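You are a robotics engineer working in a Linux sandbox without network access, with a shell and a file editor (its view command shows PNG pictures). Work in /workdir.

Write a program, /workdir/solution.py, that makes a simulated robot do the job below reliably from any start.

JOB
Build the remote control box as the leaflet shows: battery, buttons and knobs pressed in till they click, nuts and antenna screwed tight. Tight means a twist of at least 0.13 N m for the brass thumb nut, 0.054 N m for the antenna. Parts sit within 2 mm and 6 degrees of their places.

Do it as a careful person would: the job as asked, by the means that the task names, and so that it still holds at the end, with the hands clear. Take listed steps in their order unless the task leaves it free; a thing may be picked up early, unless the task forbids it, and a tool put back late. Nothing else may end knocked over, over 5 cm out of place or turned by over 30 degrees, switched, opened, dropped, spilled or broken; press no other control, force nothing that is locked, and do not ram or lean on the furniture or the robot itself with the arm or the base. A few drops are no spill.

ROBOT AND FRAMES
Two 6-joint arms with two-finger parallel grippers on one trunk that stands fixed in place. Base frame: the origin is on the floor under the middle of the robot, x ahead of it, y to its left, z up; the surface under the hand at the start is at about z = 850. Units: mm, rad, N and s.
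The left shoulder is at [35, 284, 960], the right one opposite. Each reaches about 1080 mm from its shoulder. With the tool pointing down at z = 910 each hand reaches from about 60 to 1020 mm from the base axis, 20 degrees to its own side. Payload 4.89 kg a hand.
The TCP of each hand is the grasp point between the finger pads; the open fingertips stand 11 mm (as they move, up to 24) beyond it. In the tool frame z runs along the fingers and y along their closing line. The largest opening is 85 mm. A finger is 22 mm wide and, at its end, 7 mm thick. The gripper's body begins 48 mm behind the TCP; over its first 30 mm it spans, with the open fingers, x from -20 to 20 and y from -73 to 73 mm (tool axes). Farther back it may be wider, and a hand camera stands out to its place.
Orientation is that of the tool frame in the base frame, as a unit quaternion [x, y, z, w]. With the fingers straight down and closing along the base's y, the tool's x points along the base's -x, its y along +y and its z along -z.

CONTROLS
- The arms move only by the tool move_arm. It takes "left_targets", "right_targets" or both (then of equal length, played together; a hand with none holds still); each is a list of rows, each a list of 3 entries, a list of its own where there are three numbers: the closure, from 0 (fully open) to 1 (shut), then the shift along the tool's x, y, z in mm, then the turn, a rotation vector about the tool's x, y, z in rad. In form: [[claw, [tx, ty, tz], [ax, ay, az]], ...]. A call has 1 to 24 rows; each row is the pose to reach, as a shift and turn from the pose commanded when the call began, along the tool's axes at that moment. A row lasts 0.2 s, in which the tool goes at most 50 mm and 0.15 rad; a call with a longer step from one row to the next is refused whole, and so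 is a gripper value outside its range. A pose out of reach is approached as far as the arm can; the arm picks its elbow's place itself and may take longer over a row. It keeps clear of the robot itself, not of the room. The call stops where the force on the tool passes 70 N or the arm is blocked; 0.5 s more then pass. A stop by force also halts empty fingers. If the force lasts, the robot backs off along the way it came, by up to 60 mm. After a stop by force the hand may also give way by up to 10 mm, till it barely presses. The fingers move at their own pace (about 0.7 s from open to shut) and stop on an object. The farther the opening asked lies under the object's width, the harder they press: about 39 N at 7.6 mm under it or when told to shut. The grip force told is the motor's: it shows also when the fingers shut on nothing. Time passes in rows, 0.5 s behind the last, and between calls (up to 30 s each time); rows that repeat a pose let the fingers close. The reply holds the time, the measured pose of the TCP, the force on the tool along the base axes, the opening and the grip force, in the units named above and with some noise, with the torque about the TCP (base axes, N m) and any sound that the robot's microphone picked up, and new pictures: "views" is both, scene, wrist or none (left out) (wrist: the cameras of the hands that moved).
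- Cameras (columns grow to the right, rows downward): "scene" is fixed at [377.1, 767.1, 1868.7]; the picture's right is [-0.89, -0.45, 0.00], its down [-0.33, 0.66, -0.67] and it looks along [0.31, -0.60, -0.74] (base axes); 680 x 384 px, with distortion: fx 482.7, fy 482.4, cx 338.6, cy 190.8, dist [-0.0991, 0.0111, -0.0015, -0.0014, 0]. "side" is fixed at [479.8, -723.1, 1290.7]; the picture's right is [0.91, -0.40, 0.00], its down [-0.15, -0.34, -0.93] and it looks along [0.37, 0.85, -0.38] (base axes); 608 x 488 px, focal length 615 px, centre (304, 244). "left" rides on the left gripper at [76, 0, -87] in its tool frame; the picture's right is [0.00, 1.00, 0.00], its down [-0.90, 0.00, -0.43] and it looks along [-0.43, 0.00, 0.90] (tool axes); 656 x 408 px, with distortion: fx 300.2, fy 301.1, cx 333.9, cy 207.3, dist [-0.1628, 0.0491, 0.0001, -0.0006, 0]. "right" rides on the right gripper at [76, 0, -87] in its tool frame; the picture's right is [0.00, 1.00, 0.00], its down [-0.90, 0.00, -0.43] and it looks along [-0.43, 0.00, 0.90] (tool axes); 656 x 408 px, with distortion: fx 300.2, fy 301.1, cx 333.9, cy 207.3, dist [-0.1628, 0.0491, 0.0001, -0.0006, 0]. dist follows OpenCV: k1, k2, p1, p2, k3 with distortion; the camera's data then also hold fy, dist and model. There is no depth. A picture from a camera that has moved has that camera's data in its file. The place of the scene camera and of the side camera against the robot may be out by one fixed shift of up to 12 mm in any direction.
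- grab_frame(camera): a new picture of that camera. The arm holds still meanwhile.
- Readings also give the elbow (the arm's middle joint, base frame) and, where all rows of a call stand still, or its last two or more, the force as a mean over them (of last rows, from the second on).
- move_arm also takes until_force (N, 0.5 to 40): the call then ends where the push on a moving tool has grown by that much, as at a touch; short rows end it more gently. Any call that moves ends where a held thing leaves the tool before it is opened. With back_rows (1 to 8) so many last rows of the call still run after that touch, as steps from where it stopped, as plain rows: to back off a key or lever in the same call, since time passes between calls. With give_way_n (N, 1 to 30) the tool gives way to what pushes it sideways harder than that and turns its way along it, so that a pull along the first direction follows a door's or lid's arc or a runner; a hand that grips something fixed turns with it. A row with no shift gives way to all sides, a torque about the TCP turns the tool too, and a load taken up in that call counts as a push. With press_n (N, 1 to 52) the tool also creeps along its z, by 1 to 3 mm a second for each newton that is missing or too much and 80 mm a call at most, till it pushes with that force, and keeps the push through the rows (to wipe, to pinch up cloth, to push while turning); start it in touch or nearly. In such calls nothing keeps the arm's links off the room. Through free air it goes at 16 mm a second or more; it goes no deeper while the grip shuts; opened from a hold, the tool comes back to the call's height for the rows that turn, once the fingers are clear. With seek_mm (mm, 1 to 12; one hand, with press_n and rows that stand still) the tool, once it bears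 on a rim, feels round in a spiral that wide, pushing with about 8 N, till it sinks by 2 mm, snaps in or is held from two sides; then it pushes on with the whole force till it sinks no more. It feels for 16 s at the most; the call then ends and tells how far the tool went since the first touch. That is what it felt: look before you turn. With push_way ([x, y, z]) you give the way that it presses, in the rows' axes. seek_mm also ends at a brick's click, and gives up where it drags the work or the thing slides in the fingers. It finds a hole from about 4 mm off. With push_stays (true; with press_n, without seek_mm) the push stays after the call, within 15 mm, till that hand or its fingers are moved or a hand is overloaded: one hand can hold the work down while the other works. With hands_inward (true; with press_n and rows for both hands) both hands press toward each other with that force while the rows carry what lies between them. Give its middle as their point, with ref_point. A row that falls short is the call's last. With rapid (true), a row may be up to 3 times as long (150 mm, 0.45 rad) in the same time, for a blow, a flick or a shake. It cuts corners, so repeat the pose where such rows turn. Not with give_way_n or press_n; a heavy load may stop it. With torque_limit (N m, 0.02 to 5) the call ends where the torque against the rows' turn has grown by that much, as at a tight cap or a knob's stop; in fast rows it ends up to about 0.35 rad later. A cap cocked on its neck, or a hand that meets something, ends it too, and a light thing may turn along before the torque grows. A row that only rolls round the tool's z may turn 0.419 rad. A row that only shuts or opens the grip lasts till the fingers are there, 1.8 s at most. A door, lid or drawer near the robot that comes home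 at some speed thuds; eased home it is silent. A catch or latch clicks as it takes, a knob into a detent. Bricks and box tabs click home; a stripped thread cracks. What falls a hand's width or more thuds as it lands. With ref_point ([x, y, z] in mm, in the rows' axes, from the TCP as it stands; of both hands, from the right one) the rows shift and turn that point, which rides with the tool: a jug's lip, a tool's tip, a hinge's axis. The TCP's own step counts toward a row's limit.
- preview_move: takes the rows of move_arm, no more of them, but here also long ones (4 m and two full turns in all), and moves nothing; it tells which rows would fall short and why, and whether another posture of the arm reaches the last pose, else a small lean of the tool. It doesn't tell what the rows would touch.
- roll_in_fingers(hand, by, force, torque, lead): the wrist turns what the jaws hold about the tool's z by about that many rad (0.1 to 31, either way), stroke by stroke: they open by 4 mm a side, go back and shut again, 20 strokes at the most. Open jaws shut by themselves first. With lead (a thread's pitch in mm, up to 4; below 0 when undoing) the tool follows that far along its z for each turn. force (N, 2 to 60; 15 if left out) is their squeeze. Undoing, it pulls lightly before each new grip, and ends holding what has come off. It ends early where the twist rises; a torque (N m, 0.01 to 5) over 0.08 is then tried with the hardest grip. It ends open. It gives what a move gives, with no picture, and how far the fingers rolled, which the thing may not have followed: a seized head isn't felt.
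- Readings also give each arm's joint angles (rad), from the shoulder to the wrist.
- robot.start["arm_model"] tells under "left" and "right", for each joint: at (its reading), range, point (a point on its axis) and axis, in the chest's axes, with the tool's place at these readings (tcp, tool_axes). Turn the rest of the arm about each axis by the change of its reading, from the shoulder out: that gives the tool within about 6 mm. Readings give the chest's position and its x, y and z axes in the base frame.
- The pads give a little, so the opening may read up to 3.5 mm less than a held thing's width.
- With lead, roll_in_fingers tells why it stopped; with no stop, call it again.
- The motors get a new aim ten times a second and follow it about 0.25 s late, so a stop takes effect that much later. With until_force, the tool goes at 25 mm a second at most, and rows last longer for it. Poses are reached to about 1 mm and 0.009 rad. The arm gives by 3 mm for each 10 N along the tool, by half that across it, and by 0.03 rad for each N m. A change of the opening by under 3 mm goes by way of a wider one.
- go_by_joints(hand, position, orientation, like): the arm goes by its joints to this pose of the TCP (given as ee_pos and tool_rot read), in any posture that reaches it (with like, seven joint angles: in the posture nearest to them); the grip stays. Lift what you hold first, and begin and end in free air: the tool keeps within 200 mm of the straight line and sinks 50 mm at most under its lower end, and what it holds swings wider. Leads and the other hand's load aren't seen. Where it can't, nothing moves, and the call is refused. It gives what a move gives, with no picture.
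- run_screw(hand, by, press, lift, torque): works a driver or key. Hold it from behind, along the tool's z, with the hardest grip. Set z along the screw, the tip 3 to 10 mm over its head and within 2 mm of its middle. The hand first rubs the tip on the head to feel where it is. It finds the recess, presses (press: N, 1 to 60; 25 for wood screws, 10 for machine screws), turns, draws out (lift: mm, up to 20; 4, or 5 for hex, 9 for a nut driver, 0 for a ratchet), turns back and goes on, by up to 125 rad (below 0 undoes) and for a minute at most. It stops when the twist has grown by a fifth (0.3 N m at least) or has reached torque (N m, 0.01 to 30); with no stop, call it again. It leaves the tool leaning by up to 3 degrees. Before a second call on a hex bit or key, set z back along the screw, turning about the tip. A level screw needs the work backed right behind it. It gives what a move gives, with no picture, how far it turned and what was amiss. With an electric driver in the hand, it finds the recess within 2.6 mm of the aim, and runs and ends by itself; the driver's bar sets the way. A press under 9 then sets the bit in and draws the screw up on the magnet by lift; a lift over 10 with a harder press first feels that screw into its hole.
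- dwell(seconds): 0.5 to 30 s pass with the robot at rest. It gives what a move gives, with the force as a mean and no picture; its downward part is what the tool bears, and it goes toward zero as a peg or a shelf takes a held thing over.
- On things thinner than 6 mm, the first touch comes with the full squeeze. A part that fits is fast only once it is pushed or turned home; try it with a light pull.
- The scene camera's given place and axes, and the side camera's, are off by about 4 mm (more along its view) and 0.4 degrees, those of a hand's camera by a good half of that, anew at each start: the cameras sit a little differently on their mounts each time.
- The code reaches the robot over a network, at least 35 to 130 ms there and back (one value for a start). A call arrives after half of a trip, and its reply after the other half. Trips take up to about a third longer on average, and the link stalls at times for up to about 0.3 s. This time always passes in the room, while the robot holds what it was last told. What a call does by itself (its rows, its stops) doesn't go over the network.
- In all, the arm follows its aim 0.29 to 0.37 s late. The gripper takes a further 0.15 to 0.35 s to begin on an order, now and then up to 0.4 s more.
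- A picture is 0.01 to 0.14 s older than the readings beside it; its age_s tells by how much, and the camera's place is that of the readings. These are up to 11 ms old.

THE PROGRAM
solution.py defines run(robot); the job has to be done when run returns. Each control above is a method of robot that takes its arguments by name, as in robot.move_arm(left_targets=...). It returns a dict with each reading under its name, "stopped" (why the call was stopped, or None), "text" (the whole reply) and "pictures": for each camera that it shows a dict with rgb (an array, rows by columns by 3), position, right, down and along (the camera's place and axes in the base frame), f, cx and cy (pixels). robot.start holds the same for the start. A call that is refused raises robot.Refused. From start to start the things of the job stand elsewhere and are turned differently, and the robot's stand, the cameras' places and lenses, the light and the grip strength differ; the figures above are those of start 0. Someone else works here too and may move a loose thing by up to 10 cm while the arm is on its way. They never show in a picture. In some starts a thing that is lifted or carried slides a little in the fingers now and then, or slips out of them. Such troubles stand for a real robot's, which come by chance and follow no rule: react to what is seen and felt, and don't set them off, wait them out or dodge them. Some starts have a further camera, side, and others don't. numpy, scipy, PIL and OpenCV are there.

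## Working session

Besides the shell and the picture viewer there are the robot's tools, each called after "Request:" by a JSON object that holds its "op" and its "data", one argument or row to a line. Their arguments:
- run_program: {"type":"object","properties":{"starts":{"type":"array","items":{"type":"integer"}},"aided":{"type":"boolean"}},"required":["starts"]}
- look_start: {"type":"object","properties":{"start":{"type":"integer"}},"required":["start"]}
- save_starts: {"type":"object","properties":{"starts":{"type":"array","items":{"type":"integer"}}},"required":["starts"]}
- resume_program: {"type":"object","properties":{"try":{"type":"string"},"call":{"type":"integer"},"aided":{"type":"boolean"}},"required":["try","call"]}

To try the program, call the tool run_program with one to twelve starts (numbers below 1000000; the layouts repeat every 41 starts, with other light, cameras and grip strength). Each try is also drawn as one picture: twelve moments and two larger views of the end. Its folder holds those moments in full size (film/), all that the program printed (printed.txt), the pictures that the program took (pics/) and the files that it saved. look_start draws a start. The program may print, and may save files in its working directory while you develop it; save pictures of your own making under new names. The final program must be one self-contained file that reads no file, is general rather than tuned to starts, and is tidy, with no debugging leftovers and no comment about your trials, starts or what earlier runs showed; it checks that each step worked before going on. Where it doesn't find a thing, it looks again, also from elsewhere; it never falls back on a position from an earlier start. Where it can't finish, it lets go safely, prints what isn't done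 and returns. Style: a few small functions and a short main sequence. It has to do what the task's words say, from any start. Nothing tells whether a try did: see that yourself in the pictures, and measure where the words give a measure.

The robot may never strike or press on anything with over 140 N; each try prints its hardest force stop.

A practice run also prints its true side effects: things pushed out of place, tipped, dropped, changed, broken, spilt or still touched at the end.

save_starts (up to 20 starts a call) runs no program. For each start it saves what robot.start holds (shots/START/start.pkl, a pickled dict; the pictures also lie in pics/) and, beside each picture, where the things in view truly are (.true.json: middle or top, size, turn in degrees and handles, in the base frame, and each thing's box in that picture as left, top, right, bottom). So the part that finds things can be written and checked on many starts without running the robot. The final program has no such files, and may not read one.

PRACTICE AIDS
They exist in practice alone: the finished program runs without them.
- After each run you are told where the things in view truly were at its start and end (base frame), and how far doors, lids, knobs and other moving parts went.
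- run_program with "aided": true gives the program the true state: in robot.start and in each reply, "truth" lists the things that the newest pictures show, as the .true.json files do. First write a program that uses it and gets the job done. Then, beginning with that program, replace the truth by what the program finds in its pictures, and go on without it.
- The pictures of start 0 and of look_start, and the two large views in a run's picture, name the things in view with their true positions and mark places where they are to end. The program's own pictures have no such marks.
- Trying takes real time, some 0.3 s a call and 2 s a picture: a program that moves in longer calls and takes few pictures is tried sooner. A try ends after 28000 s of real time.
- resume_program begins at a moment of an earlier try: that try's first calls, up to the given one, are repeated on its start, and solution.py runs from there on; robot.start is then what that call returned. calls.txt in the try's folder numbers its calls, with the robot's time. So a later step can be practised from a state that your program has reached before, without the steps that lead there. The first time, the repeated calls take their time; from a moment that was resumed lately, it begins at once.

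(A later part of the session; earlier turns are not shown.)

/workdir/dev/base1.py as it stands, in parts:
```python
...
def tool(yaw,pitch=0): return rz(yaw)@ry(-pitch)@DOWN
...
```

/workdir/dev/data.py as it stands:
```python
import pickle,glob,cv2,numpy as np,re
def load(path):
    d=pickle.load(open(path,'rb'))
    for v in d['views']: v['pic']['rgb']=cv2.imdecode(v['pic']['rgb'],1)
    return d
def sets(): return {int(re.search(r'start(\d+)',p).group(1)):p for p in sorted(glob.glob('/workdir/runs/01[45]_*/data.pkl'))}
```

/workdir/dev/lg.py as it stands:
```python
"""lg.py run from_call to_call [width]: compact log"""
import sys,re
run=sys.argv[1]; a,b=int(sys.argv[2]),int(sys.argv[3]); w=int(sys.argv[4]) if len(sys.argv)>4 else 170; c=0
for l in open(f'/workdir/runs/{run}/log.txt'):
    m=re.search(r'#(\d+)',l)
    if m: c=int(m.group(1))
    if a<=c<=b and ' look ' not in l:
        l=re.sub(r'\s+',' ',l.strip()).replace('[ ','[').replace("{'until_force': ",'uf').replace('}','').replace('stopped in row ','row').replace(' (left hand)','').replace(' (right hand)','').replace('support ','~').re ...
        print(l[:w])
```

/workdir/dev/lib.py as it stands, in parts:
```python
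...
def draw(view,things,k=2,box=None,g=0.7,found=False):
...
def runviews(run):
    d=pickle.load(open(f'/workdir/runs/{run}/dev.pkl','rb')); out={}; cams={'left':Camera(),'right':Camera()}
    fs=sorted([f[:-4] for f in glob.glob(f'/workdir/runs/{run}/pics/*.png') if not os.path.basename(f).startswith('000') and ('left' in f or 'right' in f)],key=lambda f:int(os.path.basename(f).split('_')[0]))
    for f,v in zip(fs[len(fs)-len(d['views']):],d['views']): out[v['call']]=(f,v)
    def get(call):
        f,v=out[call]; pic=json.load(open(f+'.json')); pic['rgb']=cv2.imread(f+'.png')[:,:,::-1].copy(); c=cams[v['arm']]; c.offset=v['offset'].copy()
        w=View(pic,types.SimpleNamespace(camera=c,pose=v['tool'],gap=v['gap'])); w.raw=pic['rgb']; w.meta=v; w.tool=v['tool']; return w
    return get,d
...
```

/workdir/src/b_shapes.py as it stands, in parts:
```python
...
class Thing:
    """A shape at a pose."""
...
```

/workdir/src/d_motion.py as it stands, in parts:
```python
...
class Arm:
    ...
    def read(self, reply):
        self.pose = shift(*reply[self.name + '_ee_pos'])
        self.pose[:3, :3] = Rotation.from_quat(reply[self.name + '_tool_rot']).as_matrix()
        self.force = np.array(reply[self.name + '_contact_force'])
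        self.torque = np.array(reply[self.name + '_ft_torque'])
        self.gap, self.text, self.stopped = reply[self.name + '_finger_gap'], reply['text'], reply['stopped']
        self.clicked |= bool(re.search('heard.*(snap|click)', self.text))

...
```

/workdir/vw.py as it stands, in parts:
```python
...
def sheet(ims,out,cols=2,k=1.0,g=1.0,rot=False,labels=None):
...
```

```bash
cd /workdir && python3 dev/lg.py 018_start33 176 254 130 | awk 'NR<22 || (NR%3==0 && NR<62) || NR>=62'
```

```text
#176 t418 r 21r c1.00 p [-83.7 43.4 948.7] T0.2 Y150 f [0.2 0.1 -0.8] tz 0.0 g19.7 28.8
> screw_on #176 t418 (-82, 43, 58)
> start_thread #176 t418 (-82, 43, 58)
> line_up #176 t418 (-82, 43, 58)
~line_up nut [-83.1 42.4 69.8] T0 (err [-1.2 -0.8 -0.3] tt0) 0.49
~line_up closed case [0.5 -1.3 -0.6] T0 0.72
< line_up +0s cpu 0.5 move [-0.07 -0.75 -11.43] box [575.12 69.62 850. ] held at [0.7 0. 28.9]
#178 t419 r 1r c1.00 p [-82.8 43.8 944.3] T0.3 Y150 f [-0.4 -1.1 -0.3] tz 0.02 g19.7 28.7
#179 t421 r 8r c1.00 uf3 p [-82.5 44.3 941.3] T0.3 Y150 f [0.1 0.6 -2.3] tz -0.01 g19.7 28.9 row5: TOUCH
#180 t426 r 24r c1.00 p [-82.5 44.8 940.9] T0.3 Y-35 f [4. 4.8 -0.4] tz 0.01 g19.7 29.6
#181 t428 r 4r c1.00 p [-81.9 44.1 943. ] T0.3 Y-35 f [3.3 4. -2.9] tz 0.05 g19.7 28.6
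< start_thread +10s cpu 0.6
#182 t430 r 1r c0.69 p [-82.6 44.2 942.3] T0.5 Y-35 f [1.3 0.3 0.3] tz -0.03 g26.2 0.1
#183 t436 r 24r c0.69 p [-82.5 44.3 941.9] T0.1 Y152 f [-0.7 0.2 -0.7] tz -0.02 g26.2 0.2
#184 t440 r 17r c0.69 p [-81.9 43.7 941.5] T0.3 Y-75 f [-0.1 0.3 0.6] tz 0.0 g26.2 0.0
#185 t441 r 1r c1.00 p [-82. 43.7 941.6] T0.3 Y-75 f [-0.7 -0.2 1.6] tz 0.04 g19.5 29.3
#186 t447 r 24r c1.00 p [-82.2 44.8 941.1] T0.1 Y98 f [1.8 2.2 0.9] tz 0.05 g19.5 28.6
#187 t451 r 17r c1.00 p [-81.5 43.8 941. ] T0.2 Y-35 f [-0.5 0.5 -0.3] tz 0.0 g19.5 28.3
#188 t453 r 1r c0.69 p [-81.5 43.8 941. ] T0.2 Y-35 f [0.3 0.2 -0.3] tz 0.0 g26.5 0.0
#189 t458 r 24r c0.69 p [-82. 45.1 940.4] T0.1 Y152 f [0.8 0.1 0.3] tz 0.0 g26.5 0.1
#190 t462 r 17r c0.69 p [-80.7 43.4 940.6] T0.3 Y-75 f [0.5 -0.5 0.5] tz 0.01 g26.5 0.0
#193 t473 r 17r c1.00 p [-80.9 43.6 940.1] T0.2 Y-35 f [-0.4 0.9 1.1] tz 0.05 g18.6 29.0
#196 t476 r 1r c1.00 p [-80.9 43.6 940.1] T0.3 Y-35 f [-0.5 0.4 0.8] tz 0.03 g18.6 28.7
#199 t488 r 17r c0.69 p [-81.2 43.6 939.6] T0.3 Y-75 f [-0.5 0.9 0.8] tz 0.01 g26.4 0.1
#202 t499 r 17r c1.00 p [-81. 43.6 938.9] T0.1 Y-35 f [2.6 2.2 -0.6] tz 0.05 g18.3 28.9
#205 t502 r 1r c1.00 p [-80.9 43.6 938.9] T0.3 Y-35 f [2. 1. -0.5] tz -0.01 g18.3 28.6
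#208 t513 r 17r c0.69 p [-81.8 43.4 939.3] T0.2 Y-75 f [0. -0.1 0.4] tz -0.03 g26.4 0.1
#211 t524 r 17r c1.00 p [-81.1 43.6 938.7] T0.1 Y-35 f [-0.4 0.6 2.8] tz 0.02 g17.9 28.3
#214 t535 r 17r c0.69 p [-81.5 43.3 938.3] T0.4 Y-75 f [0.2 0.1 0. ] tz -0.01 g26.0 0.0
#217 t546 r 17r c1.00 p [-80.9 43.4 937.9] T0.4 Y-35 f [-0.8 0.2 0.2] tz 0.02 g18.2 28.8
#220 t557 r 17r c0.69 p [-81.3 43.6 937.9] T0.3 Y-75 f [0. 0.8 0.3] tz 0.02 g26.3 0.1
#223 t568 r 17r c1.00 p [-80.9 43.6 937.4] T0.1 Y-35 f [0.1 0.7 0.9] tz 0.01 g17.8 28.7
#226 t579 r 17r c0.69 p [-81.5 43.6 938.2] T0.2 Y-75 f [-0.1 0.7 0.3] tz -0.01 g26.1 0.0
#229 t590 r 17r c1.00 p [-81.8 44. 938. ] T0.3 Y-35 f [2.1 -1.3 -0.1] tz 0.1 g19.5 28.7
#231 t592 r 1r c1.00 p [-81.8 44. 938. ] T0.3 Y-35 f [2.9 -0.8 1.3] tz 0.03 g19.2 28.9
#232 t593 r 1r c1.00 p [-81.8 44. 938. ] T0.3 Y-35 f [4. -2.2 -0.1] tz -0.01 g19.2 29.2
#233 t594 r 1r c0.69 p [-81.5 43.5 937.8] T0.3 Y-35 f [-0.4 0. -0.7] tz 0.0 g26.2 0.0
#234 t600 r 24r c0.69 p [-82.2 45.2 938.1] T0.3 Y152 f [-0.7 0. -0.9] tz -0.03 g26.2 0.1
#235 t604 r 17r c0.69 p [-81.3 44.2 937.6] T0.3 Y-75 f [0.2 0.8 -0.6] tz 0.04 g26.2 0.1
#236 t605 r 1r c1.00 p [-81.7 44.2 937.7] T0.3 Y-75 f [0.7 2.1 -0.5] tz 0.0 g19.4 28.9
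#237 t611 r 24r c1.00 p [-81.8 45.1 937.5] T0.0 Y98 f [-1.7 2.4 -0.4] tz 0.07 g19.3 29.2
#238 t615 r 17r c1.00 p [-80.4 43.5 937.6] T0.1 Y-35 f [-1. 0.7 0.1] tz 0.07 g19.9 28.6
#239 t616 r 1r c1.00 p [-80.4 43.5 937.6] T0.1 Y-35 f [-0.1 0.5 -0.9] tz 0.05 g19.9 28.6
#240 t617 r 1r c1.00 p [-80.4 43.6 937.6] T0.1 Y-35 f [-2.1 1. 0.5] tz 0.01 g19.9 28.4
#241 t618 r 1r c1.00 p [-80.4 43.6 937.6] T0.1 Y-35 f [-2.2 0.8 0. ] tz 0.0 g19.9 28.8
#242 t619 r 1r c0.69 p [-80.4 43.7 938.1] T0.1 Y-35 f [-0.5 0. -0.2] tz 0.0 g26.5 0.0
#243 t625 r 24r c0.69 p [-81.9 44.3 937.6] T0.4 Y152 f [0. 0.2 0.3] tz 0.01 g26.5 0.0
#244 t629 r 17r c0.69 p [-81.1 44. 937.3] T0.2 Y-75 f [0.5 0.1 0.1] tz -0.02 g26.5 0.0
#245 t630 r 1r c1.00 p [-81.5 43.9 937.4] T0.2 Y-75 f [-1.7 1.8 1.3] tz 0.05 g19.6 28.6
#246 t636 r 24r c1.00 p [-81.9 44.6 937.9] T0.1 Y98 f [-1.2 1.9 -0.7] tz 0.11 g19.6 29.0
#247 t640 r 17r c1.00 p [-80.8 43.7 937.8] T0.0 Y-35 f [-0.8 -0.4 1. ] tz 0.11 g19.6 28.9
#248 t641 r 1r c1.00 p [-80.7 43.7 937.8] T0.1 Y-35 f [-0.1 0. -0.6] tz 0.02 g19.6 29.0
#249 t642 r 1r c1.00 p [-80.7 43.7 937.8] T0.0 Y-35 f [-0.8 1. 0.5] tz 0.02 g19.6 28.9
#250 t642 r 1r c1.00 p [-80.7 43.7 937.8] T0.1 Y-35 f [-1. 0.3 0.6] tz 0.0 g19.6 28.8
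#251 t644 r 1r c0.69 p [-80.8 43.7 937.8] T0.1 Y-35 f [-0.7 0.6 -0.2] tz -0.01 g26.4 0.1
#252 t645 r 1r c0.69 p [-81. 44.3 957.4] T0.1 Y-35 f [-0.4 0.3 0.5] tz -0.01 g26.4 0.0
!! trouble: the nut did not screw down
> recover #252 t645
#253 t646 r 1r c0.62 p [-81. 44.1 957.2] T0.1 Y-35 f [-0.4 -0.6 0.3] tz -0.02 g32.4 0.1
#254 t647 r 2r c0.62 p [-80.3 45.1 1018. ] T0.1 Y-35 f [-0.4 -0.1 0.5] tz -0.02 g32.4 0.0
< recover +2s cpu 0.3
> install #254 t647 nut (-82, 43, 58)
> survey #254 t647
```

```bash
cd /workdir && grep -l "roll_in_fingers" runs/0*/solution.py; grep -h -i "roll" runs/00*/log.txt runs/01[0-2]*/log.txt | cut -c1-420 | head -12; grep -h "torque" runs/00*/log.txt runs/01[0-2]*/log.txt | cut -c1-330 | head -24
```

```text
runs/007_start33/solution.py
runs/008_start33/solution.py
runs/009_start33/solution.py
roll t 102.2 p [622.3 -13.6 937.5] rv [-3.6 -3.7  0.1] f [-0.4 -0.4 -0.2] tq [-0.02 -0.01 -0.01] gap 0.0 23.4 hardest press of base, trunk or arm so far: 221 N | stops so far: 3, the hardest at 94 N | fingers rolled: 0.0 | strokes: 0 | stopped: the jaws are shut, and hold nothing
roll t 87.9 p [620.5 -12.3 937.2] rv [0. 0. 0.] f [0.2 0.  0.4] tq [ 0.02  0.01 -0.03] gap 0.1 20.0 fingers rolled: 0.0 | strokes: 0 | stopped: the jaws are shut, and hold nothing
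roll t 115.7 p [621.9 -11.7 936.4] rv [0.1 0.  0.7] f [ 0.  -0.3  0.2] tq [0.01 0.01 0.04] gap 29.4 0.0 fingers rolled: 6.283 | strokes: 4
roll t 145.0 p [621.7 -11.8 935.9] rv [0.3 0.3 1. ] f [-0.2  0.2 -0.1] tq [-0.03  0.01 -0.02] gap 29.4 0.1 fingers rolled: 6.283 | strokes: 4
roll t 174.5 p [621.9 -12.2 934.9] rv [0.8 0.3 1.6] f [-0.7 -0.4 -0.2] tq [-0.01  0.    0.01] gap 29.4 0.0 fingers rolled: 6.283 | strokes: 4
roll t 300.0 p [620.2  31.4 944.9] rv [ 0.1  0.  59.8] f [0.1 1.  0.2] tq [ 0.03 -0.01  0.  ] gap 0.1 23.2 fingers rolled: 5.236 | strokes: 3 | stopped: the grip shut on nothing
roll t 302.3 p [620.2  31.4 944.9] rv [ 0.1  0.  59.8] f [ 0.5  0.5 -0.2] tq [-0.01  0.01  0.01] gap 0.1 23.9 fingers rolled: 0.0 | strokes: 0 | stopped: the jaws are shut, and hold nothing
roll t 304.7 p [620.2  31.4 944.9] rv [ 0.1  0.  59.8] f [ 0.3 -0.2 -0.2] tq [ 0.01 -0.01  0.03] gap 0.1 23.4 fingers rolled: 0.0 | strokes: 0 | stopped: the jaws are shut, and hold nothing
tw2 t 162.7 p [621.3 -11.4 932.3] rv [-0.1  0.  11.3] f [ 0.3 -0.2  1. ] tq [ 0.01  0.   -0.01] gap 19.3 28.7 stopped in row 3 (right hand): the torque grew by the amount asked; the commanded pose is now the measured one
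tw4 t 250.0 p [620.9 -11.7 935. ] rv [  0.2  -0.2 -17.5] f [-1.7  0.9 -0.1] tq [ 0.01  0.   -0.02] gap 19.2 28.9 stopped in row 8 (right hand): the torque grew by the amount asked; the commanded pose is now the measured one
tw4 t 254.1 p [621.3 -11.8 935. ] rv [  0.1  -0.3 -19. ] f [ 0.   0.4 -1.2] tq [ 0.   -0.05 -0.02] gap 18.4 28.5 stopped in row 2 (right hand): the torque grew by the amount asked; the commanded pose is now the measured one
tw4 t 258.2 p [621.2 -11.7 934.9] rv [  0.1  -0.2 -19.9] f [0.3 1.3 0.1] tq [-0.04 -0.01 -0.23] gap 18.4 29.2 stopped in row 2 (right hand): the torque grew by the amount asked; the commanded pose is now the measured one
tw4 t 262.4 p [621.3 -11.7 934.9] rv [  0.   -0.2 -21.2] f [-0.1 -0.7 -0.1] tq [-0.02  0.   -0.26] gap 18.4 28.7 stopped in row 2 (right hand): the torque grew by the amount asked; the commanded pose is now the measured one
tw4 t 266.5 p [621.3 -11.8 934.9] rv [  0.   -0.3 -22.8] f [-0.1 -0.6  0.5] tq [-0.02  0.02 -0.24] gap 18.4 28.9 stopped in row 2 (right hand): the torque grew by the amount asked; the commanded pose is now the measured one
tw4 t 270.6 p [621.3 -11.8 934.9] rv [  0.   -0.2 -24.5] f [ 0.3  0.6 -0.5] tq [-0.02 -0.01 -0.19] gap 18.3 28.6 stopped in row 2 (right hand): the torque grew by the amount asked; the commanded pose is now the measured one
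tw4 t 274.6 p [621.3 -11.8 934.8] rv [  0.   -0.2 -25.4] f [ 0.2  0.7 -0.1] tq [ 0.   -0.05 -0.17] gap 18.3 29.0 stopped in row 2 (right hand): the torque grew by the amount asked; the commanded pose is now the measured one
tw4 t 278.7 p [621.3 -11.7 934.8] rv [  0.   -0.3 -26.5] f [-0.7  0.1 -0.1] tq [ 0.01 -0.01 -0.09] gap 18.3 28.4 stopped in row 2 (right hand): the torque grew by the amount asked; the commanded pose is now the measured one
tw4 t 282.8 p [621.3 -11.8 934.8] rv [  0.   -0.3 -26.5] f [0.4 0.5 0.7] tq [-0.04 -0.04 -0.12] gap 18.3 28.6 stopped in row 2 (right hand): the torque grew by the amount asked; the commanded pose is now the measured one
tw4 t 286.8 p [621.3 -11.8 934.8] rv [  0.   -0.3 -26.6] f [-0.4 -0.6  0.7] tq [-0.01 -0.02 -0.08] gap 18.3 28.7 stopped in row 2 (right hand): the torque grew by the amount asked; the commanded pose is now the measured one
tw4 t 290.8 p [621.3 -11.8 934.8] rv [  0.   -0.3 -26.9] f [-1.   0.8  0.6] tq [-0.01  0.   -0.12] gap 18.3 28.0 stopped in row 2 (right hand): the torque grew by the amount asked; the commanded pose is now the measured one
tw4 t 294.8 p [621.3 -11.8 934.7] rv [  0.   -0.3 -27.1] f [-1.  -0.5  0.1] tq [-0.01 -0.02 -0.07] gap 18.3 28.7 stopped in row 2 (right hand): the torque grew by the amount asked; the commanded pose is now the measured one
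tw4 t 298.9 p [621.3 -11.8 934.7] rv [ -0.1  -0.2 -27.5] f [ 0.  -0.6  0.7] tq [ 0.    0.03 -0.08] gap 18.2 28.5 stopped in row 2 (right hand): the torque grew by the amount asked; the commanded pose is now the measured one
tw4 t 302.9 p [621.3 -11.7 934.7] rv [ -0.1  -0.3 -27.7] f [ 0.1 -0.5  0.4] tq [ 0.   -0.01 -0.09] gap 18.2 29.0 stopped in row 2 (right hand): the torque grew by the amount asked; the commanded pose is now the measured one
tw4 t 306.9 p [621.3 -11.8 934.6] rv [ -0.1  -0.3 -27.8] f [-0.2  0.1 -0.5] tq [ 0.01  0.01 -0.1 ] gap 18.2 28.4 stopped in row 2 (right hand): the torque grew by the amount asked; the commanded pose is now the measured one
tw4 t 311.0 p [621.2 -11.8 934.6] rv [ -0.1  -0.3 -28.1] f [-0.6  0.9 -0.4] tq [-0.01 -0.03 -0.05] gap 18.2 28.9 stopped in row 2 (right hand): the torque grew by the amount asked; the commanded pose is now the measured one
tw4 t 315.0 p [621.2 -11.8 934.6] rv [ -0.1  -0.3 -28.2] f [ 0.  -0.1 -0.1] tq [-0.04  0.01 -0.02] gap 18.2 28.5 stopped in row 2 (right hand): the torque grew by the amount asked; the commanded pose is now the measured one
tw5 t 570.1 p [621.8  33.  942.4] rv [  0.    0.3 -83.7] f [-1.1  0.   0.1] tq [-0.07  0.08 -0.11] gap 14.7 28.8 stopped in row 5 (right hand): the torque grew by the amount asked; the commanded pose is now the measured one
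tw6 t 582.8 p [620.1  34.5 943.5] rv [ -0.3   0.  148.5] f [-0.7  0.2 -0.9] tq [-0.02  0.05 -0.12] gap 14.6 29.2 stopped in row 2 (right hand): the torque grew by the amount asked; the commanded pose is now the measured one
tw6 t 586.9 p [620.   34.6 943.5] rv [ -0.3   0.  145.9] f [-0.1 -0.1  0.1] tq [ 0.03  0.01 -0.08] gap 14.6 28.9 stopped in row 2 (right hand): the torque grew by the amount asked; the commanded pose is now the measured one
tw6 t 591.0 p [620.   34.7 943.5] rv [ -0.3  -0.2 143.2] f [0.  0.3 0.5] tq [-0.01 -0.03 -0.07] gap 14.6 29.0 stopped in row 2 (right hand): the torque grew by the amount asked; the commanded pose is now the measured one
tw6 t 595.2 p [620.   35.  943.6] rv [ -0.3  -0.1 138.8] f [-1.2  0.   0.7] tq [ 0.03 -0.04 -0.05] gap 14.4 28.8 stopped in row 3 (right hand): the torque grew by the amount asked; the commanded pose is now the measured one
tw6 t 599.4 p [620.1  35.1 943.4] rv [ -0.3  -0.1 135. ] f [-0.8  0.7 -0.5] tq [ 0.02  0.01 -0.1 ] gap 14.4 28.5 stopped in row 3 (right hand): the torque grew by the amount asked; the commanded pose is now the measured one
```

```bash
cd /workdir && grep -n "torque_limit" runs/01[0-2]_start33/solution.py runs/009_start33/solution.py | cut -c1-260; grep -h "^tw\|^str\|^ant" runs/012_start33/log.txt | cut -c1-150 | sed 's/stopped in row/row/' | awk 'NR%2==0' | head -50
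```

```text
runs/010_start33/solution.py:95:            twist(R,T,50,0.4,torque_limit=0.08) ; twist(R,T,50,0.4,torque_limit=0.08); R.say(f'tw{k}')
runs/011_start33/solution.py:94:            twist(R,T,100,0.2,0,torque_limit=lim); R.say(f'tw{k}')
```

```bash
cd /workdir && sed -n 80,110p runs/011_start33/solution.py | cut -c1-220; grep -h "^tw" runs/011_start33/log.txt | cut -c1-150 | sed 's/stopped in row/row/' | head -14; sed -n 78,120p runs/012_start33/solution.py | cut -c1-200;  cut -c1-130 runs/012_start33/log.txt | tail -32
```

```text
    M=rz(-deg); R.go(T+M@(R.cp-T)-UP*pitch*deg/360,M@R.cR,turn=step,**kw)
def tq(R,n=3):
    v=[]
    for i in range(n): R.take(R.robot.dwell(seconds=0.5)); v.append(R.t[2])
    return np.array(v)
def yaw(R): return np.degrees(np.arctan2(-R.cR[1,0],-R.cR[0,0]))
def back(R,T,z,w):
    R.grip(w+8); y=yaw(R); n=150-y
    R.go(T+z*UP,tool(y+n/2),turn=0.14 if abs(R.cp[2]-z)>0.01 and n<20 else 0.4) if False else R.go(T+z*UP)
    twist(R,T,-n/2,0.4,0); twist(R,T,-n/2,0.4,0); R.grip(0)
def screw(R,T,z,w,name,lim,step):
    for k in range(8):
        if k or name=='nut': back(R,T,z,w)
        while yaw(R)>-60:
            twist(R,T,100,0.2,0,torque_limit=lim); R.say(f'tw{k}')
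            if R.r['stopped']:
                t=tq(R); log('  tq',t)
                if t.mean()>0.04: break
        else:
            tr(R,name,near=T); continue
        break
    tr(R,name,near=T)
    if yaw(R)<-30: back(R,T,z,w)
    for i in range(22):
        twist(R,T,step,0.1,0); log(i,tq(R,2),round(yaw(R)),R.f,extra(R.r))
        if i%4==1: tr(R,name,near=T)
    R.grip(w+8); R.go(T+1000*UP); tr(R,name,near=T)
def run(robot):
    L, R = Arm(robot,'left'), Arm(robot,'right')
    C=np.array([577.5,70.5,0.]); M=rz(-90)
    T=C+M@[82,43,0]
tw0 t 183.9 p [622.7 -10.2 934.4] rv [ 0.4 -0.7 50.1] f [7.6 2.2 0. ] tq [ 0.01 -0.25  0.  ] gap 18.0 28.7 
tw0 t 186.4 p [622.4 -12.9 934.5] rv [  0.   -0.6 -49.9] f [ 6.  -6.   0.6] tq [-0.05 -0.07 -0.01] gap 18.0 29.1 
tw0 t 189.0 p [619.4 -12.3 934. ] rv [  -0.2    0.3 -149.7] f [ 0.2 -5.3  0.7] tq [-0.21 -0.01  0.02] gap 18.0 29.0 
tw1 t 200.0 p [621.8 -10.6 935.2] rv [ 0.4 -0.7 50.2] f [7.7 1.7 0.3] tq [ 0.11 -0.15  0.03] gap 19.1 29.4 
tw1 t 202.5 p [621.7 -12.7 934.8] rv [  0.1  -0.5 -50.1] f [ 5.7 -4.2  0.3] tq [-0.1  -0.11  0.04] gap 19.1 28.7 
tw1 t 205.1 p [620.4 -12.  934. ] rv [  -0.3    0.2 -150. ] f [ 2.6 -1.6  0. ] tq [ 0.    0.   -0.01] gap 19.1 28.7 
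tw2 t 215.8 p [622.  -10.3 934.7] rv [ 0.1 -0.6 50.2] f [7.8 1.7 0. ] tq [ 0.02 -0.18  0.04] gap 19.1 28.7 
tw2 t 218.3 p [621.8 -12.8 934. ] rv [  0.4  -0.1 -50.1] f [ 6.  -5.6 -0.4] tq [-0.11 -0.11  0.04] gap 19.1 29.4 
tw2 t 220.9 p [620.  -11.9 933.5] rv [  -0.2   -0.  -150. ] f [ 1.7 -4.3 -0.6] tq [-0.04  0.01  0.01] gap 19.1 28.7 
tw3 t 232.0 p [622.2 -10.4 934.9] rv [ 0.4 -0.6 49.9] f [ 6.9  3.3 -1. ] tq [ 0.   -0.25  0.  ] gap 18.2 29.3 
tw3 t 234.6 p [621.9 -12.6 934.6] rv [  0.1  -0.4 -50.1] f [ 5.7 -3.1  0.6] tq [-0.15  0.03  0.02] gap 18.2 28.6 
tw3 t 237.1 p [619.4 -11.9 934.2] rv [  -0.6    0.2 -150.2] f [-1.6 -5.7  1.1] tq [0.   0.01 0.05] gap 18.2 28.9 
tw4 t 247.9 p [621.3 -10.7 935.4] rv [ 0.4 -0.7 50.1] f [8.4 4.  1.3] tq [ 0.1  -0.07 -0.01] gap 19.2 29.2 
tw4 t 250.0 p [620.9 -11.7 935. ] rv [  0.2  -0.2 -17.5] f [-1.7  0.9 -0.1] tq [ 0.01  0.   -0.02] gap 19.2 28.9 row 8 (right hand): the to
        if any(n in t['name'] for n in names) and (near is None or np.linalg.norm(np.array(t['centre'][:2])-near[:2])<25): log('   truth',t['name'],t['centre'],t['yaw'],t['tilt'],t['foot_top_z'])
def play(a,poses,**kw):
    """poses: (p,R,claw)"""
    rows=[];last=np.zeros(3)
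    for p,R,c in poses:
        w=Rot.from_matrix(a.cR.T@R).as_rotvec(); n=np.linalg.norm(w)
        if n>1e-6 and np.linalg.norm(w-last)>np.pi: w=w*(1-2*np.pi/n)
        last=w; rows.append([c,(a.cR.T@(p-a.cp)).tolist(),w.tolist()])
    r=a.call(rows,**kw); a.claw=poses[-1][2]
    if r['stopped'] or 'out of reach' in r['text']: a.sync(); a.say('STOP')
    else: a.cp,a.cR=poses[-1][0].copy(),poses[-1][1].copy()
def arc(p,R,T,deg,step,claw,dz=0):
    n=int(np.ceil(abs(deg)/step))
    return [(T+rz(deg*k/n)@(p-T)+UP*dz*k/n,rz(deg*k/n)@R,claw) for k in range(1,n+1)]
def yaw(R): return np.degrees(np.arctan2(-R.cR[1,0],-R.cR[0,0]))
def ny(a,T):
    a.look(); t=min([t for t in a.truth if 'nut' in t['name']],key=lambda t:np.hypot(*(np.array(t['centre'][:2])-T[:2]))); return t['centre'],t['yaw'],t['tilt']
def run(robot):
    L, R = Arm(robot,'left'), Arm(robot,'right')
    C=np.array([577.5,70.5,0.]); M=rz(-90); OP=1-28/85
    T=C+M@[82,43,0]
    R.grip(28); R.go(T+933.5*UP)
    def cycle(deg):
        play(R,[(R.cp,R.cR,OP)]+arc(R.cp,R.cR,T,150-yaw(R),23.5,OP))
        play(R,[(R.cp,R.cR,1)]+arc(R.cp,R.cR,T,-deg,23.5,1)); log('cycle',R.r['clock'],ny(R,T),R.t,R.f)
    for k in range(4): cycle(300)
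    cycle(70)
    for i in range(14):
        play(R,arc(R.cp,R.cR,T,-5,5,1)); t=R.t[2]; log(i,round(yaw(R)),t,ny(R,T)[1],R.gap)
    for st in (4,8,20):
        play(R,arc(R.cp,R.cR,T,-50,st,1)); log('slip',st,R.t[2],ny(R,T),extra(R.r))
    R.grip(28); R.go(T+1000*UP); play(R,arc(R.cp,R.cR,R.cp,-yaw(R),23,OP))
    # tilted nut
    th=28; s,c=np.sin(np.radians(th)),np.cos(np.radians(th))
    def pose(foot,y,h):
        Rm=tool(y,th); m=foot+rz(y)@[6,0,h+11*s]; return m-Rm[:,2]*24,Rm
    R.claw=1-34/85
    p,Rm=pose(np.array([809,-228,850.]),0,1.5); R.go(p+110*UP,Rm); R.look(); R.go(p+10*UP); R.go(p); R.grip(0); R.say('grip'); R.look(); R.go(p+140*UP)
    T=C+M@[-82,43,0]; az=45
    p,Rm=pose(T+913*UP,az+45,1.5); R.go(p+70*UP,Rm); R.go(p+5*UP); R.say('over'); c0=ny(R,T); log(c0,T)
    p=p-np.array([*(np.array(c0[0][:2])-T[:2]),0])*0.7; R.go(p-2.5*UP,step=3); R.say('on'); log(ny(R,T))
    for k in range(8):
        rapid=k>=4; st=17 if rapid else 8.4
0 75 0.06 34.0 19.7
1 70 0.02 29.0 19.7
2 65 0.01 24.0 19.7
3 60 -0.01 19.0 19.7
4 55 0.05 14.0 19.7
5 50 0.03 9.0 19.7
6 45 0.03 5.0 19.7
7 40 0.05 0.0 19.7
8 35 0.02 -5.0 19.7
9 30 0.03 -10.0 19.7
10 25 0.02 -14.0 19.7
11 20 0.03 -18.0 19.2
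12 15 0.03 -22.0 19.2
13 10 0.02 -27.0 19.2
slip 4 0.09 ([620.0, -12.0, 914.0], -63.0, 0) 
slip 8 0.17 ([620.0, -12.0, 914.0], -92.0, 0) 
slip 20 0.15 ([620.0, -12.0, 914.0], -95.0, 0) 
grip t 247.2 p [ 802.5 -226.9  877.5] rv [  0.5 -27.7   0.1] f [-0.2  0.2  0.5] tq [0.03 0.   0.04] gap 19.3 28.3 
over t 253.0 p [617.6 146.9 947. ] rv [ 22.3 -22.2  88.1] f [ 0.  -0.3 -0.4] tq [-0.01  0.03 -0.01] gap 19.3 28.6 
([618.0, 153.0, 925.0], 137.0, 1) [620.5 152.5   0. ]
on t 254.4 p [620.8 146.6 940.1] rv [ 22.5 -22.   88.1] f [-1.4 -3.2 -0.1] tq [-0.07  0.    0.  ] gap 19.3 29.0 
([621.0, 153.0, 919.0], 138.0, 0)
0 260.5 ([620.0, 152.0, 919.0], 49.0, 0) [-1.25  0.82  1.8 ] 
1 267.1 ([620.0, 152.0, 918.0], -40.0, 0) [-1.35  1.12  1.55] 
2 273.5 ([620.0, 152.0, 918.0], -126.0, 0) [-1.55  0.92  1.4 ] 
3 279.9 ([620.0, 152.0, 918.0], 157.0, 0) [-1.65  0.62  1.05] 
4 284.3 ([620.0, 152.0, 918.0], 68.0, 0) [-0.85  0.82  1.6 ] 
5 288.7 ([620.0, 152.0, 918.0], -21.0, 0) [-1.85  0.12  1.45] 
6 293.1 ([620.0, 152.0, 917.0], -109.0, 0) [-1.55  1.22  1.9 ] 
7 297.5 ([620.0, 152.0, 917.0], 159.0, 0) [-1.15  0.72  1.35] 
   truth front panel [576.0, 71.0, 916.0] -90.0 0 [896.0, 935.0]
   truth control case [576.0, 70.0, 886.0] -90.0 0 [859.0, 913.0]
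```

```bash
cd /workdir && python3 dev/lg.py 018_start0 78 126 140 | grep -v "^> line_up\|closed case" | head -60; grep -l crack runs/018*/log.txt
```

```text
#78 t196 l 1r c0.60 p [139.8 12.5 921.8] T15.0 Y140 f [-0.7 -1.1 0.1] tz 0.01 g34.1 0.1
~pick nut [129.7 19.8 9. ] T0 (err [0.8 0.1 -0.2] tt0) 0.56
~pick nut [130.7 19.7 9. ] T0 (err [0.7 -0.9 -0.2] tt0) 0.7
#80 t198 l 6r c0.60 uf6 p [138. 13.8 894.3] T15.0 Y140 f [-0.6 -0.3 -0.2] tz -0.03 g34.1 0.1
#81 t199 l 3r c0.60 uf6 p [138.4 12.6 885.8] T15.0 Y140 f [-0.3 0.3 -0.3] tz 0.02 g34.1 0.1
#82 t201 l 1r c1.00 p [138.4 12.6 886. ] T15.0 Y140 f [0.9 -0.1 -0.1] tz -0.01 g19.9 39.0
#83 t202 l 1r c1.00 p [137.3 12.1 900.7] T15.0 Y140 f [0.1 -0.1 0. ] tz 0.0 g19.9 38.3
< pick +38s cpu 0.7
#84 t205 l 12r c1.00 p [79.2 32.9 949.4] T15.0 Y75 f [-0.7 0.7 -0.2] tz -0.01 g19.9 38.6
> screw_on #84 t205 (82, 43, 58)
> start_thread #84 t205 (82, 43, 58)
~line_up nut [81.7 44.2 72.4] T0 (err [1.6 -0.1 0.2] tt1) 0.56
< line_up +0s cpu 0.4 move [0.02 0.27 -13.6 ] box [829.97 120.49 850. ] held at [-4. 0. 29.]
#86 t207 l 1r c1.00 p [78.9 31.5 942. ] T15.0 Y74 f [-0.5 -0.1 0. ] tz 0.0 g19.9 38.6
#87 t208 l 7r c1.00 uf3 p [78.8 31.5 939.8] T14.9 Y74 f [0.4 0.4 0.3] tz -0.11 g18.7 38.9 row4: TOUCH
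#88 t209 l 1r c1.00 p [78.8 31.5 939.8] T15.0 Y74 f [0.3 0.8 2. ] tz -0.17 g18.7 38.9
#89 t211 l 4r c1.00 p [78.9 31.3 942.9] T15.0 Y75 f [-0.5 -0.6 -0.6] tz -0.01 g18.0 38.7
#90 t212 l 1r c1.00 p [78.9 31.5 944.5] T15.0 Y75 f [-0.4 0.4 -0.8] tz 0.0 g18.0 38.9
#91 t213 l 1r c1.00 p [78.9 31.5 945.5] T15.0 Y75 f [-0.1 0.2 0.3] tz 0.01 g18.0 38.6
~line_up nut [82. 44. 68.5] T0 (err [1.3 0.1 0.3] tt0) 0.54
< line_up +0s cpu 0.5 move [-1.25 0.67 -10.06] box [829.73 120.63 850. ] held at [-4. 0. 29.]
#93 t214 l 1r c1.00 p [77.7 29.9 942.9] T15.0 Y75 f [0. -0.4 0. ] tz 0.03 g18.0 38.8
#94 t216 l 8r c1.00 uf3 p [78.6 30.2 939.9] T15.3 Y75 f [0.4 0.1 0.5] tz 0.03 g18.0 38.7 row5: TOUCH
#95 t217 l 1r c1.00 p [78.7 30.2 939.9] T15.0 Y75 f [0.2 0.1 2. ] tz -0.02 g18.0 38.6
#96 t219 l 4r c1.00 p [78. 31. 942.1] T14.8 Y75 f [-0.1 -0.3 -0.1] tz 0.0 g18.0 39.2
#97 t220 l 1r c1.00 p [78.5 30.6 944.3] T14.8 Y74 f [0.2 -0.7 -0.3] tz 0.02 g18.0 38.6
#98 t221 l 1r c1.00 p [78.5 30.6 944.3] T14.8 Y74 f [-0.5 -0.2 -0.4] tz -0.01 g18.0 39.1
~line_up nut [81.8 43.8 67.3] T0 (err [1. -0.5 0.1] tt0) 0.55
< line_up +0s cpu 0.5 move [-1.28 0.83 -9.88] box [829.4 121.29 850. ] held at [-4. 0. 29.]
#100 t222 l 1r c1.00 p [78.8 29.3 942.2] T14.8 Y74 f [-0.5 0.3 0.6] tz 0.01 g18.0 38.7
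#101 t224 l 8r c1.00 uf3 p [78.8 29.7 940. ] T14.8 Y74 f [0.3 0.2 0.8] tz 0.0 g18.0 38.7 row5: TOUCH
#102 t225 l 1r c1.00 p [78.7 29.5 940. ] T15.0 Y74 f [1.7 -2.5 2.1] tz -0.05 g18.0 38.5
#103 t227 l 4r c1.00 p [78.8 29.3 941.6] T14.9 Y74 f [2.2 -2.7 -0.3] tz 0.01 g18.0 38.6
#104 t228 l 1r c1.00 p [77.4 29.7 944. ] T14.8 Y75 f [1.4 0.9 -0.2] tz 0.0 g18.0 38.8
#105 t229 l 1r c1.00 p [78.5 29.9 945.3] T14.8 Y74 f [0.2 0.2 -0.5] tz -0.02 g18.0 38.8
~line_up nut [81.9 44.2 68.3] T0 (err [1. 0.1 0.1] tt2) 0.48
< line_up +0s cpu 0.5 move [-1.83 0.21 -10.03] box [828.9 121.51 850. ] held at [-4. 0. 29.]
#107 t230 l 1r c1.00 p [78.2 29.6 942.3] T14.8 Y74 f [-0.6 -0.4 -0.6] tz -0.01 g18.0 38.8
#108 t232 l 8r c1.00 uf3 p [78.7 28.9 940.9] T15.0 Y74 f [0.4 -0.2 -0.2] tz 0.01 g18.0 39.0 row3: TOUCH
#109 t232 l 1r c1.00 p [78.8 29.2 939.6] T15.1 Y74 f [2.9 -3.4 -0.1] tz 0.0 g18.0 38.5
#110 t234 l 4r c1.00 p [78.5 28.9 944.1] T15.1 Y74 f [-0.3 -1.3 0.2] tz 0.01 g18.0 38.9
#111 t235 l 1r c1.00 p [78.5 29. 944. ] T15.0 Y74 f [-1.2 0.5 -0.4] tz 0.01 g18.0 39.3
#112 t236 l 1r c1.00 p [78.3 28.1 945.6] T15.0 Y74 f [-0.2 0.3 0.1] tz 0.01 g18.0 38.9
~line_up nut [81.9 43.2 68.6] T0 (err [1.2 0.2 -0.6] tt0) 0.53
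< line_up +0s cpu 0.5 move [-0.69 0.1 -10.86] box [828.94 121.34 850. ] held at [-4. 0. 29.]
#114 t238 l 1r c1.00 p [78.2 27.6 941.8] T15.0 Y74 f [0.3 -0.1 -0.3] tz 0.0 g18.0 39.1
#115 t239 l 7r c1.00 uf3 p [78.6 28.5 939.8] T15.1 Y75 f [0.2 -0.1 -0.1] tz -0.02 g18.0 38.6 row5: TOUCH
#116 t240 l 1r c1.00 p [77.5 27.1 946. ] T15.0 Y74 f [0.2 1.2 0.6] tz 0.01 g18.0 38.6
~line_up nut [81.6 43.5 69. ] T0 (err [1.7 0.3 -0.2] tt1) 0.52
< line_up +0s cpu 0.5 move [-1.43 0.51 -10.12] box [828.61 121.37 850. ] held at [-4. 0. 29.]
#118 t242 l 1r c1.00 p [78.4 26.5 942.5] T15.0 Y74 f [0.5 -0.6 -0.8] tz 0.01 g18.0 38.3
#119 t243 l 8r c1.00 uf3 p [77.9 26.7 941.3] T15.0 Y74 f [-0.8 -0.2 0. ] tz 0.03 g18.0 38.2 row4: TOUCH
#120 t244 l 1r c1.00 p [77.8 26.7 941. ] T15.2 Y74 f [2.2 -2.3 0.2] tz -0.01 g18.0 38.8
#121 t246 l 4r c1.00 p [77.7 26.8 944. ] T15.0 Y74 f [0.1 -0.2 -0.6] tz -0.01 g18.0 39.0
#122 t247 l 1r c1.00 p [77.7 26.8 944. ] T15.0 Y74 f [-0.5 -0.4 -0.5] tz 0.0 g18.0 39.0
#123 t248 l 1r c1.00 p [77.2 26.3 946.9] T15.1 Y74 f [-0.3 0.1 -0.1] tz -0.02 g18.0 38.8
!! trouble: the nut does not take the thread
> recover #123 t248
> put_down #123 t248
#124 t252 l 13r c1.00 p [67.5 -189.4 897.9] T14.9 Y-1 f [0.6 0.1 -0.4] tz 0.0 g18.0 38.4
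```

```bash
cd /workdir && python3 dev/lg.py 018_start27 548 620 140 | grep -v "^> line_up\|closed case\|^[<>] look\|T0.. Y.* g\(28\|29\|85\)" | head -70
```

```text
~pick antenna [283.9 3.7 9. ] T0 (err [0.3 0.2 -0.5] tt0) 0.55
~pick antenna [284. 3.7 9. ] T0 (err [0.2 0.1 -0.5] tt0) 0.68
#551 t1186 r 1r c1.00 p [284.2 3.9 888.7] T0.2 Y90 f [-0.4 -0.1 0.9] tz 0.01 g14.5 26.6
#552 t1187 r 1r c1.00 p [284. 3.9 904. ] T0.2 Y90 f [0. 0.3 -0.8] tz 0.05 g14.5 26.3
< pick +29s cpu 0.6
#553 t1190 r 9r c1.00 p [36.7 42.3 953.8] T0.3 Y110 f [0.7 -1. -0.4] tz 0.0 g14.5 26.6
> screw_on #553 t1190 (36, 43, 60)
> start_thread #553 t1190 (36, 43, 60)
~line_up antenna [38.6 41.3 74.1] T0 (err [-1.4 -0.8 -0.4] tt0) 0.4
~line_up antenna [35.7 42.5 74.7] T10 (err [-3.9 -1.5 -0.3] tt0) 0.49
~line_up antenna [38.6 41.3 74.1] T0 (err [-1.4 -0.8 -0.4] tt0) 0.4
< line_up +0s cpu 1.1 move [2.18 0.98 -14.22] box [882.58 -77.65 850. ] held at [-0.1 0. 29.7]
#555 t1192 r 1r c1.00 p [35.7 43.6 947.9] T0.3 Y109 f [0.6 0.3 0.6] tz 0.01 g14.5 26.8
#556 t1194 r 8r c1.00 uf3 p [34.9 44.3 945.6] T0.3 Y109 f [0. 0.1 1. ] tz 0.03 g14.5 26.8 row6: TOUCH
#557 t1195 r 1r c1.00 p [35. 44.5 945.5] T0.3 Y105 f [-0.2 -0.5 2.3] tz -0.01 g14.5 26.5
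#558 t1196 r 4r c1.00 p [34.2 44. 948.1] T0.3 Y105 f [0.1 -0.5 -0.7] tz 0.01 g14.5 27.3
#559 t1197 r 1r c1.00 p [34.1 44. 949.2] T0.3 Y109 f [-1.3 -0.1 -1.3] tz 0.0 g14.5 26.5
#560 t1198 r 1r c1.00 p [34.4 44. 950.1] T0.3 Y109 f [-0.2 0.3 0.2] tz -0.02 g14.5 27.2
~line_up antenna [35.9 43. 70.4] T0 (err [-0.8 -0.7 -0.1] tt0) 0.37
< line_up +0s cpu 1.2 move [-0.09 -0.03 -10.93] box [882.71 -77.53 850. ] held at [-0.1 0. 29.7]
#562 t1200 r 1r c1.00 p [35.1 44.5 948.2] T0.3 Y109 f [0. -0.2 0. ] tz -0.01 g14.5 26.5
#563 t1202 r 8r c1.00 uf3 p [34.4 43.8 945.7] T0.3 Y109 f [0.1 1.1 0.8] tz 0.02 g14.5 26.9 row6: TOUCH
#564 t1203 r 1r c1.00 p [34.7 44.1 945.6] T0.3 Y104 f [-0.1 -0.1 2.8] tz 0.03 g14.5 27.2
#565 t1204 r 4r c1.00 p [34.8 44.3 947.5] T0.3 Y104 f [0.9 0.2 0.1] tz 0.03 g14.5 26.6
#566 t1205 r 1r c1.00 p [34.7 44.4 949.6] T0.3 Y109 f [0.1 0.7 0.4] tz 0.0 g14.5 26.9
#567 t1206 r 1r c1.00 p [34.7 44.4 950.4] T0.3 Y109 f [-0.7 0.6 0.5] tz -0.03 g14.5 27.0
~line_up antenna [36.3 43.5 70.7] T0 (err [-0.8 -0.1 -0.8] tt0) 0.37
~line_up antenna [33.6 44.5 71.2] T10 (err [-3.2 -0.7 -0.8] tt0) 0.48
~line_up antenna [36.3 43.5 70.7] T0 (err [-0.8 -0.1 -0.8] tt0) 0.37
!! trouble: the antenna has slid in the fingers
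> recover #568 t1206
> put_down #568 t1206
#569 t1209 r 9r c1.00 p [80. -189.9 900.6] T0.2 Y115 f [-0.1 -0.1 0.6] tz 0.0 g14.5 26.8
#570 t1213 r 17r c1.00 uf3 p [79.7 -190.3 879.6] T0.3 Y115 f [-0.5 0. 0.3] tz 0.01 g14.5 27.1 row16: TOUCH
#571 t1214 r 1r c0.71 p [79.8 -190.4 879.6] T0.3 Y115 f [-0.6 0.4 -0.1] tz 0.03 g24.8 0.1
#572 t1215 r 2r c0.71 p [79.2 -190.9 950. ] T0.3 Y115 f [0.1 0.2 0. ] tz 0.01 g24.8 0.1
< put_down +9s cpu 0.3
#573 t1217 r 1r c0.64 p [79.2 -191.1 950. ] T0.3 Y115 f [-0.4 -0.7 -0.5] tz 0.03 g30.8 0.0
#574 t1218 r 2r c0.64 p [79. -190. 1010.1] T0.3 Y115 f [-0.4 -0.8 -0.1] tz 0.02 g30.8 0.0
< recover +12s cpu 0.5
> install #574 t1218 antenna (36, 43, 60)
#575 t1221 r 9r c0.64 p [79.1 -190.2 947.6] T0.2 Y169 f [-0.7 0.3 0.5] tz -0.02 g30.8 0.0
#577 t1224 r 11r c0.64 p [79.5 -189.9 947.8] T0.3 Y79 f [-0.7 -0.5 0.2] tz -0.07 g30.8 0.1
> next_move #578 t1224 (36, 43, 60)
< next_move +0s cpu 8.4 right cost 63 direct True T0/0 opening 29
> pick #578 t1224
~pick antenna [80.1 -189.9 0. ] T0 (err [0.4 -0.4 -0.5] tt0) 0.6
~pick antenna [80.1 -189.9 0. ] T0 (err [0.4 -0.5 -0.5] tt0) 0.67
#584 t1246 r 1r c1.00 p [79.9 -189.9 879.9] T0.3 Y115 f [0.3 -1.1 -0.5] tz 0.0 g14.6 26.4
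#585 t1248 r 1r c1.00 p [80.1 -189.7 894.9] T0.3 Y115 f [-0.3 0.4 0.9] tz -0.01 g14.6 26.4
< pick +24s cpu 0.6
#586 t1250 r 9r c1.00 p [35.6 44.1 953.5] T0.1 Y110 f [-0.4 0.2 -0.4] tz -0.03 g14.6 27.2
> screw_on #586 t1250 (36, 43, 60)
> start_thread #586 t1250 (36, 43, 60)
~line_up antenna [37.6 43.1 73.6] T0 (err [-0.8 -0.7 -0.9] tt1) 0.36
~line_up antenna [35. 43.9 74.2] T9 (err [-3. -1.2 -0.7] tt1) 0.45
~line_up antenna [37.6 43.1 73.6] T0 (err [-0.8 -0.7 -0.9] tt1) 0.36
< line_up +0s cpu 1.0 move [1.42 0.53 -13.99] box [882.55 -77.65 850. ] held at [0.2 0. 29.9]
#588 t1252 r 1r c1.00 p [33.6 44. 948.4] T0.2 Y110 f [0.3 0.4 -0.4] tz -0.04 g14.6 26.4
#589 t1254 r 8r c1.00 uf3 p [33.7 44.3 945.7] T0.2 Y110 f [0.5 0.3 0.5] tz 0.0 g14.6 27.1 row5: TOUCH
#590 t1255 r 1r c1.00 p [33.7 44.3 950.7] T0.1 Y110 f [1.1 0.1 -1. ] tz -0.01 g14.6 26.7
~line_up antenna [35.9 43.3 70.8] T0 (err [-1.7 -0.8 -0.7] tt1) 0.37
~line_up antenna [33.4 44. 71.3] T8 (err [-3.7 -1.2 -0.5] tt1) 0.42
~line_up antenna [35.9 43.3 70.8] T0 (err [-1.7 -0.8 -0.7] tt1) 0.37
< line_up +0s cpu 0.9 move [0.28 0.02 -10.98] box [882.72 -77.73 850. ] held at [0.2 0. 29.9]
#592 t1257 r 1r c1.00 p [34.1 43.9 948.6] T0.2 Y110 f [1.3 -0.1 -0.9] tz 0.0 g14.6 27.1
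#593 t1259 r 8r c1.00 uf3 p [33.9 44. 945.6] T0.2 Y110 f [0. -1.1 2. ] tz -0.01 g14.6 26.5 row7: TOUCH
#594 t1260 r 2r c1.00 p [34.1 44.4 945.6] T0.2 Y100 f [-0.1 0.7 2.9] tz -0.01 g14.6 26.4
#595 t1261 r 4r c1.00 p [33.5 43.9 947.9] T0.2 Y100 f [-0.5 -0.6 -0.6] tz 0.0 g14.6 26.7
#596 t1262 r 2r c1.00 p [33.4 43.9 949.1] T0.2 Y110 f [-1.3 -0.4 0.4] tz -0.01 g14.6 27.3
```

```bash
cd /workdir && cat > /tmp/t.py <<'E'
exec(open('/workdir/dev/lib.py').read())
ims=[]
for run,calls in (('018_start27',(554,561,587)),('018_start0',None)):
    get,d=runviews(run)
    calls=calls or [v['call'] for v in d['views'] if v['held'] and v['held'][0]=='antenna'][:3]
    for c in calls:
        v=get(c); k,P=v.meta['held']; t=Thing(k,v.tool@P)
        ims.append(draw(v,[t],k=2.5,box=(170,190))[::-1,::-1])
sheet(ims,'/workdir/v/a.png',cols=3)
E
python3 /tmp/t.py
```

```text
(no output)
```

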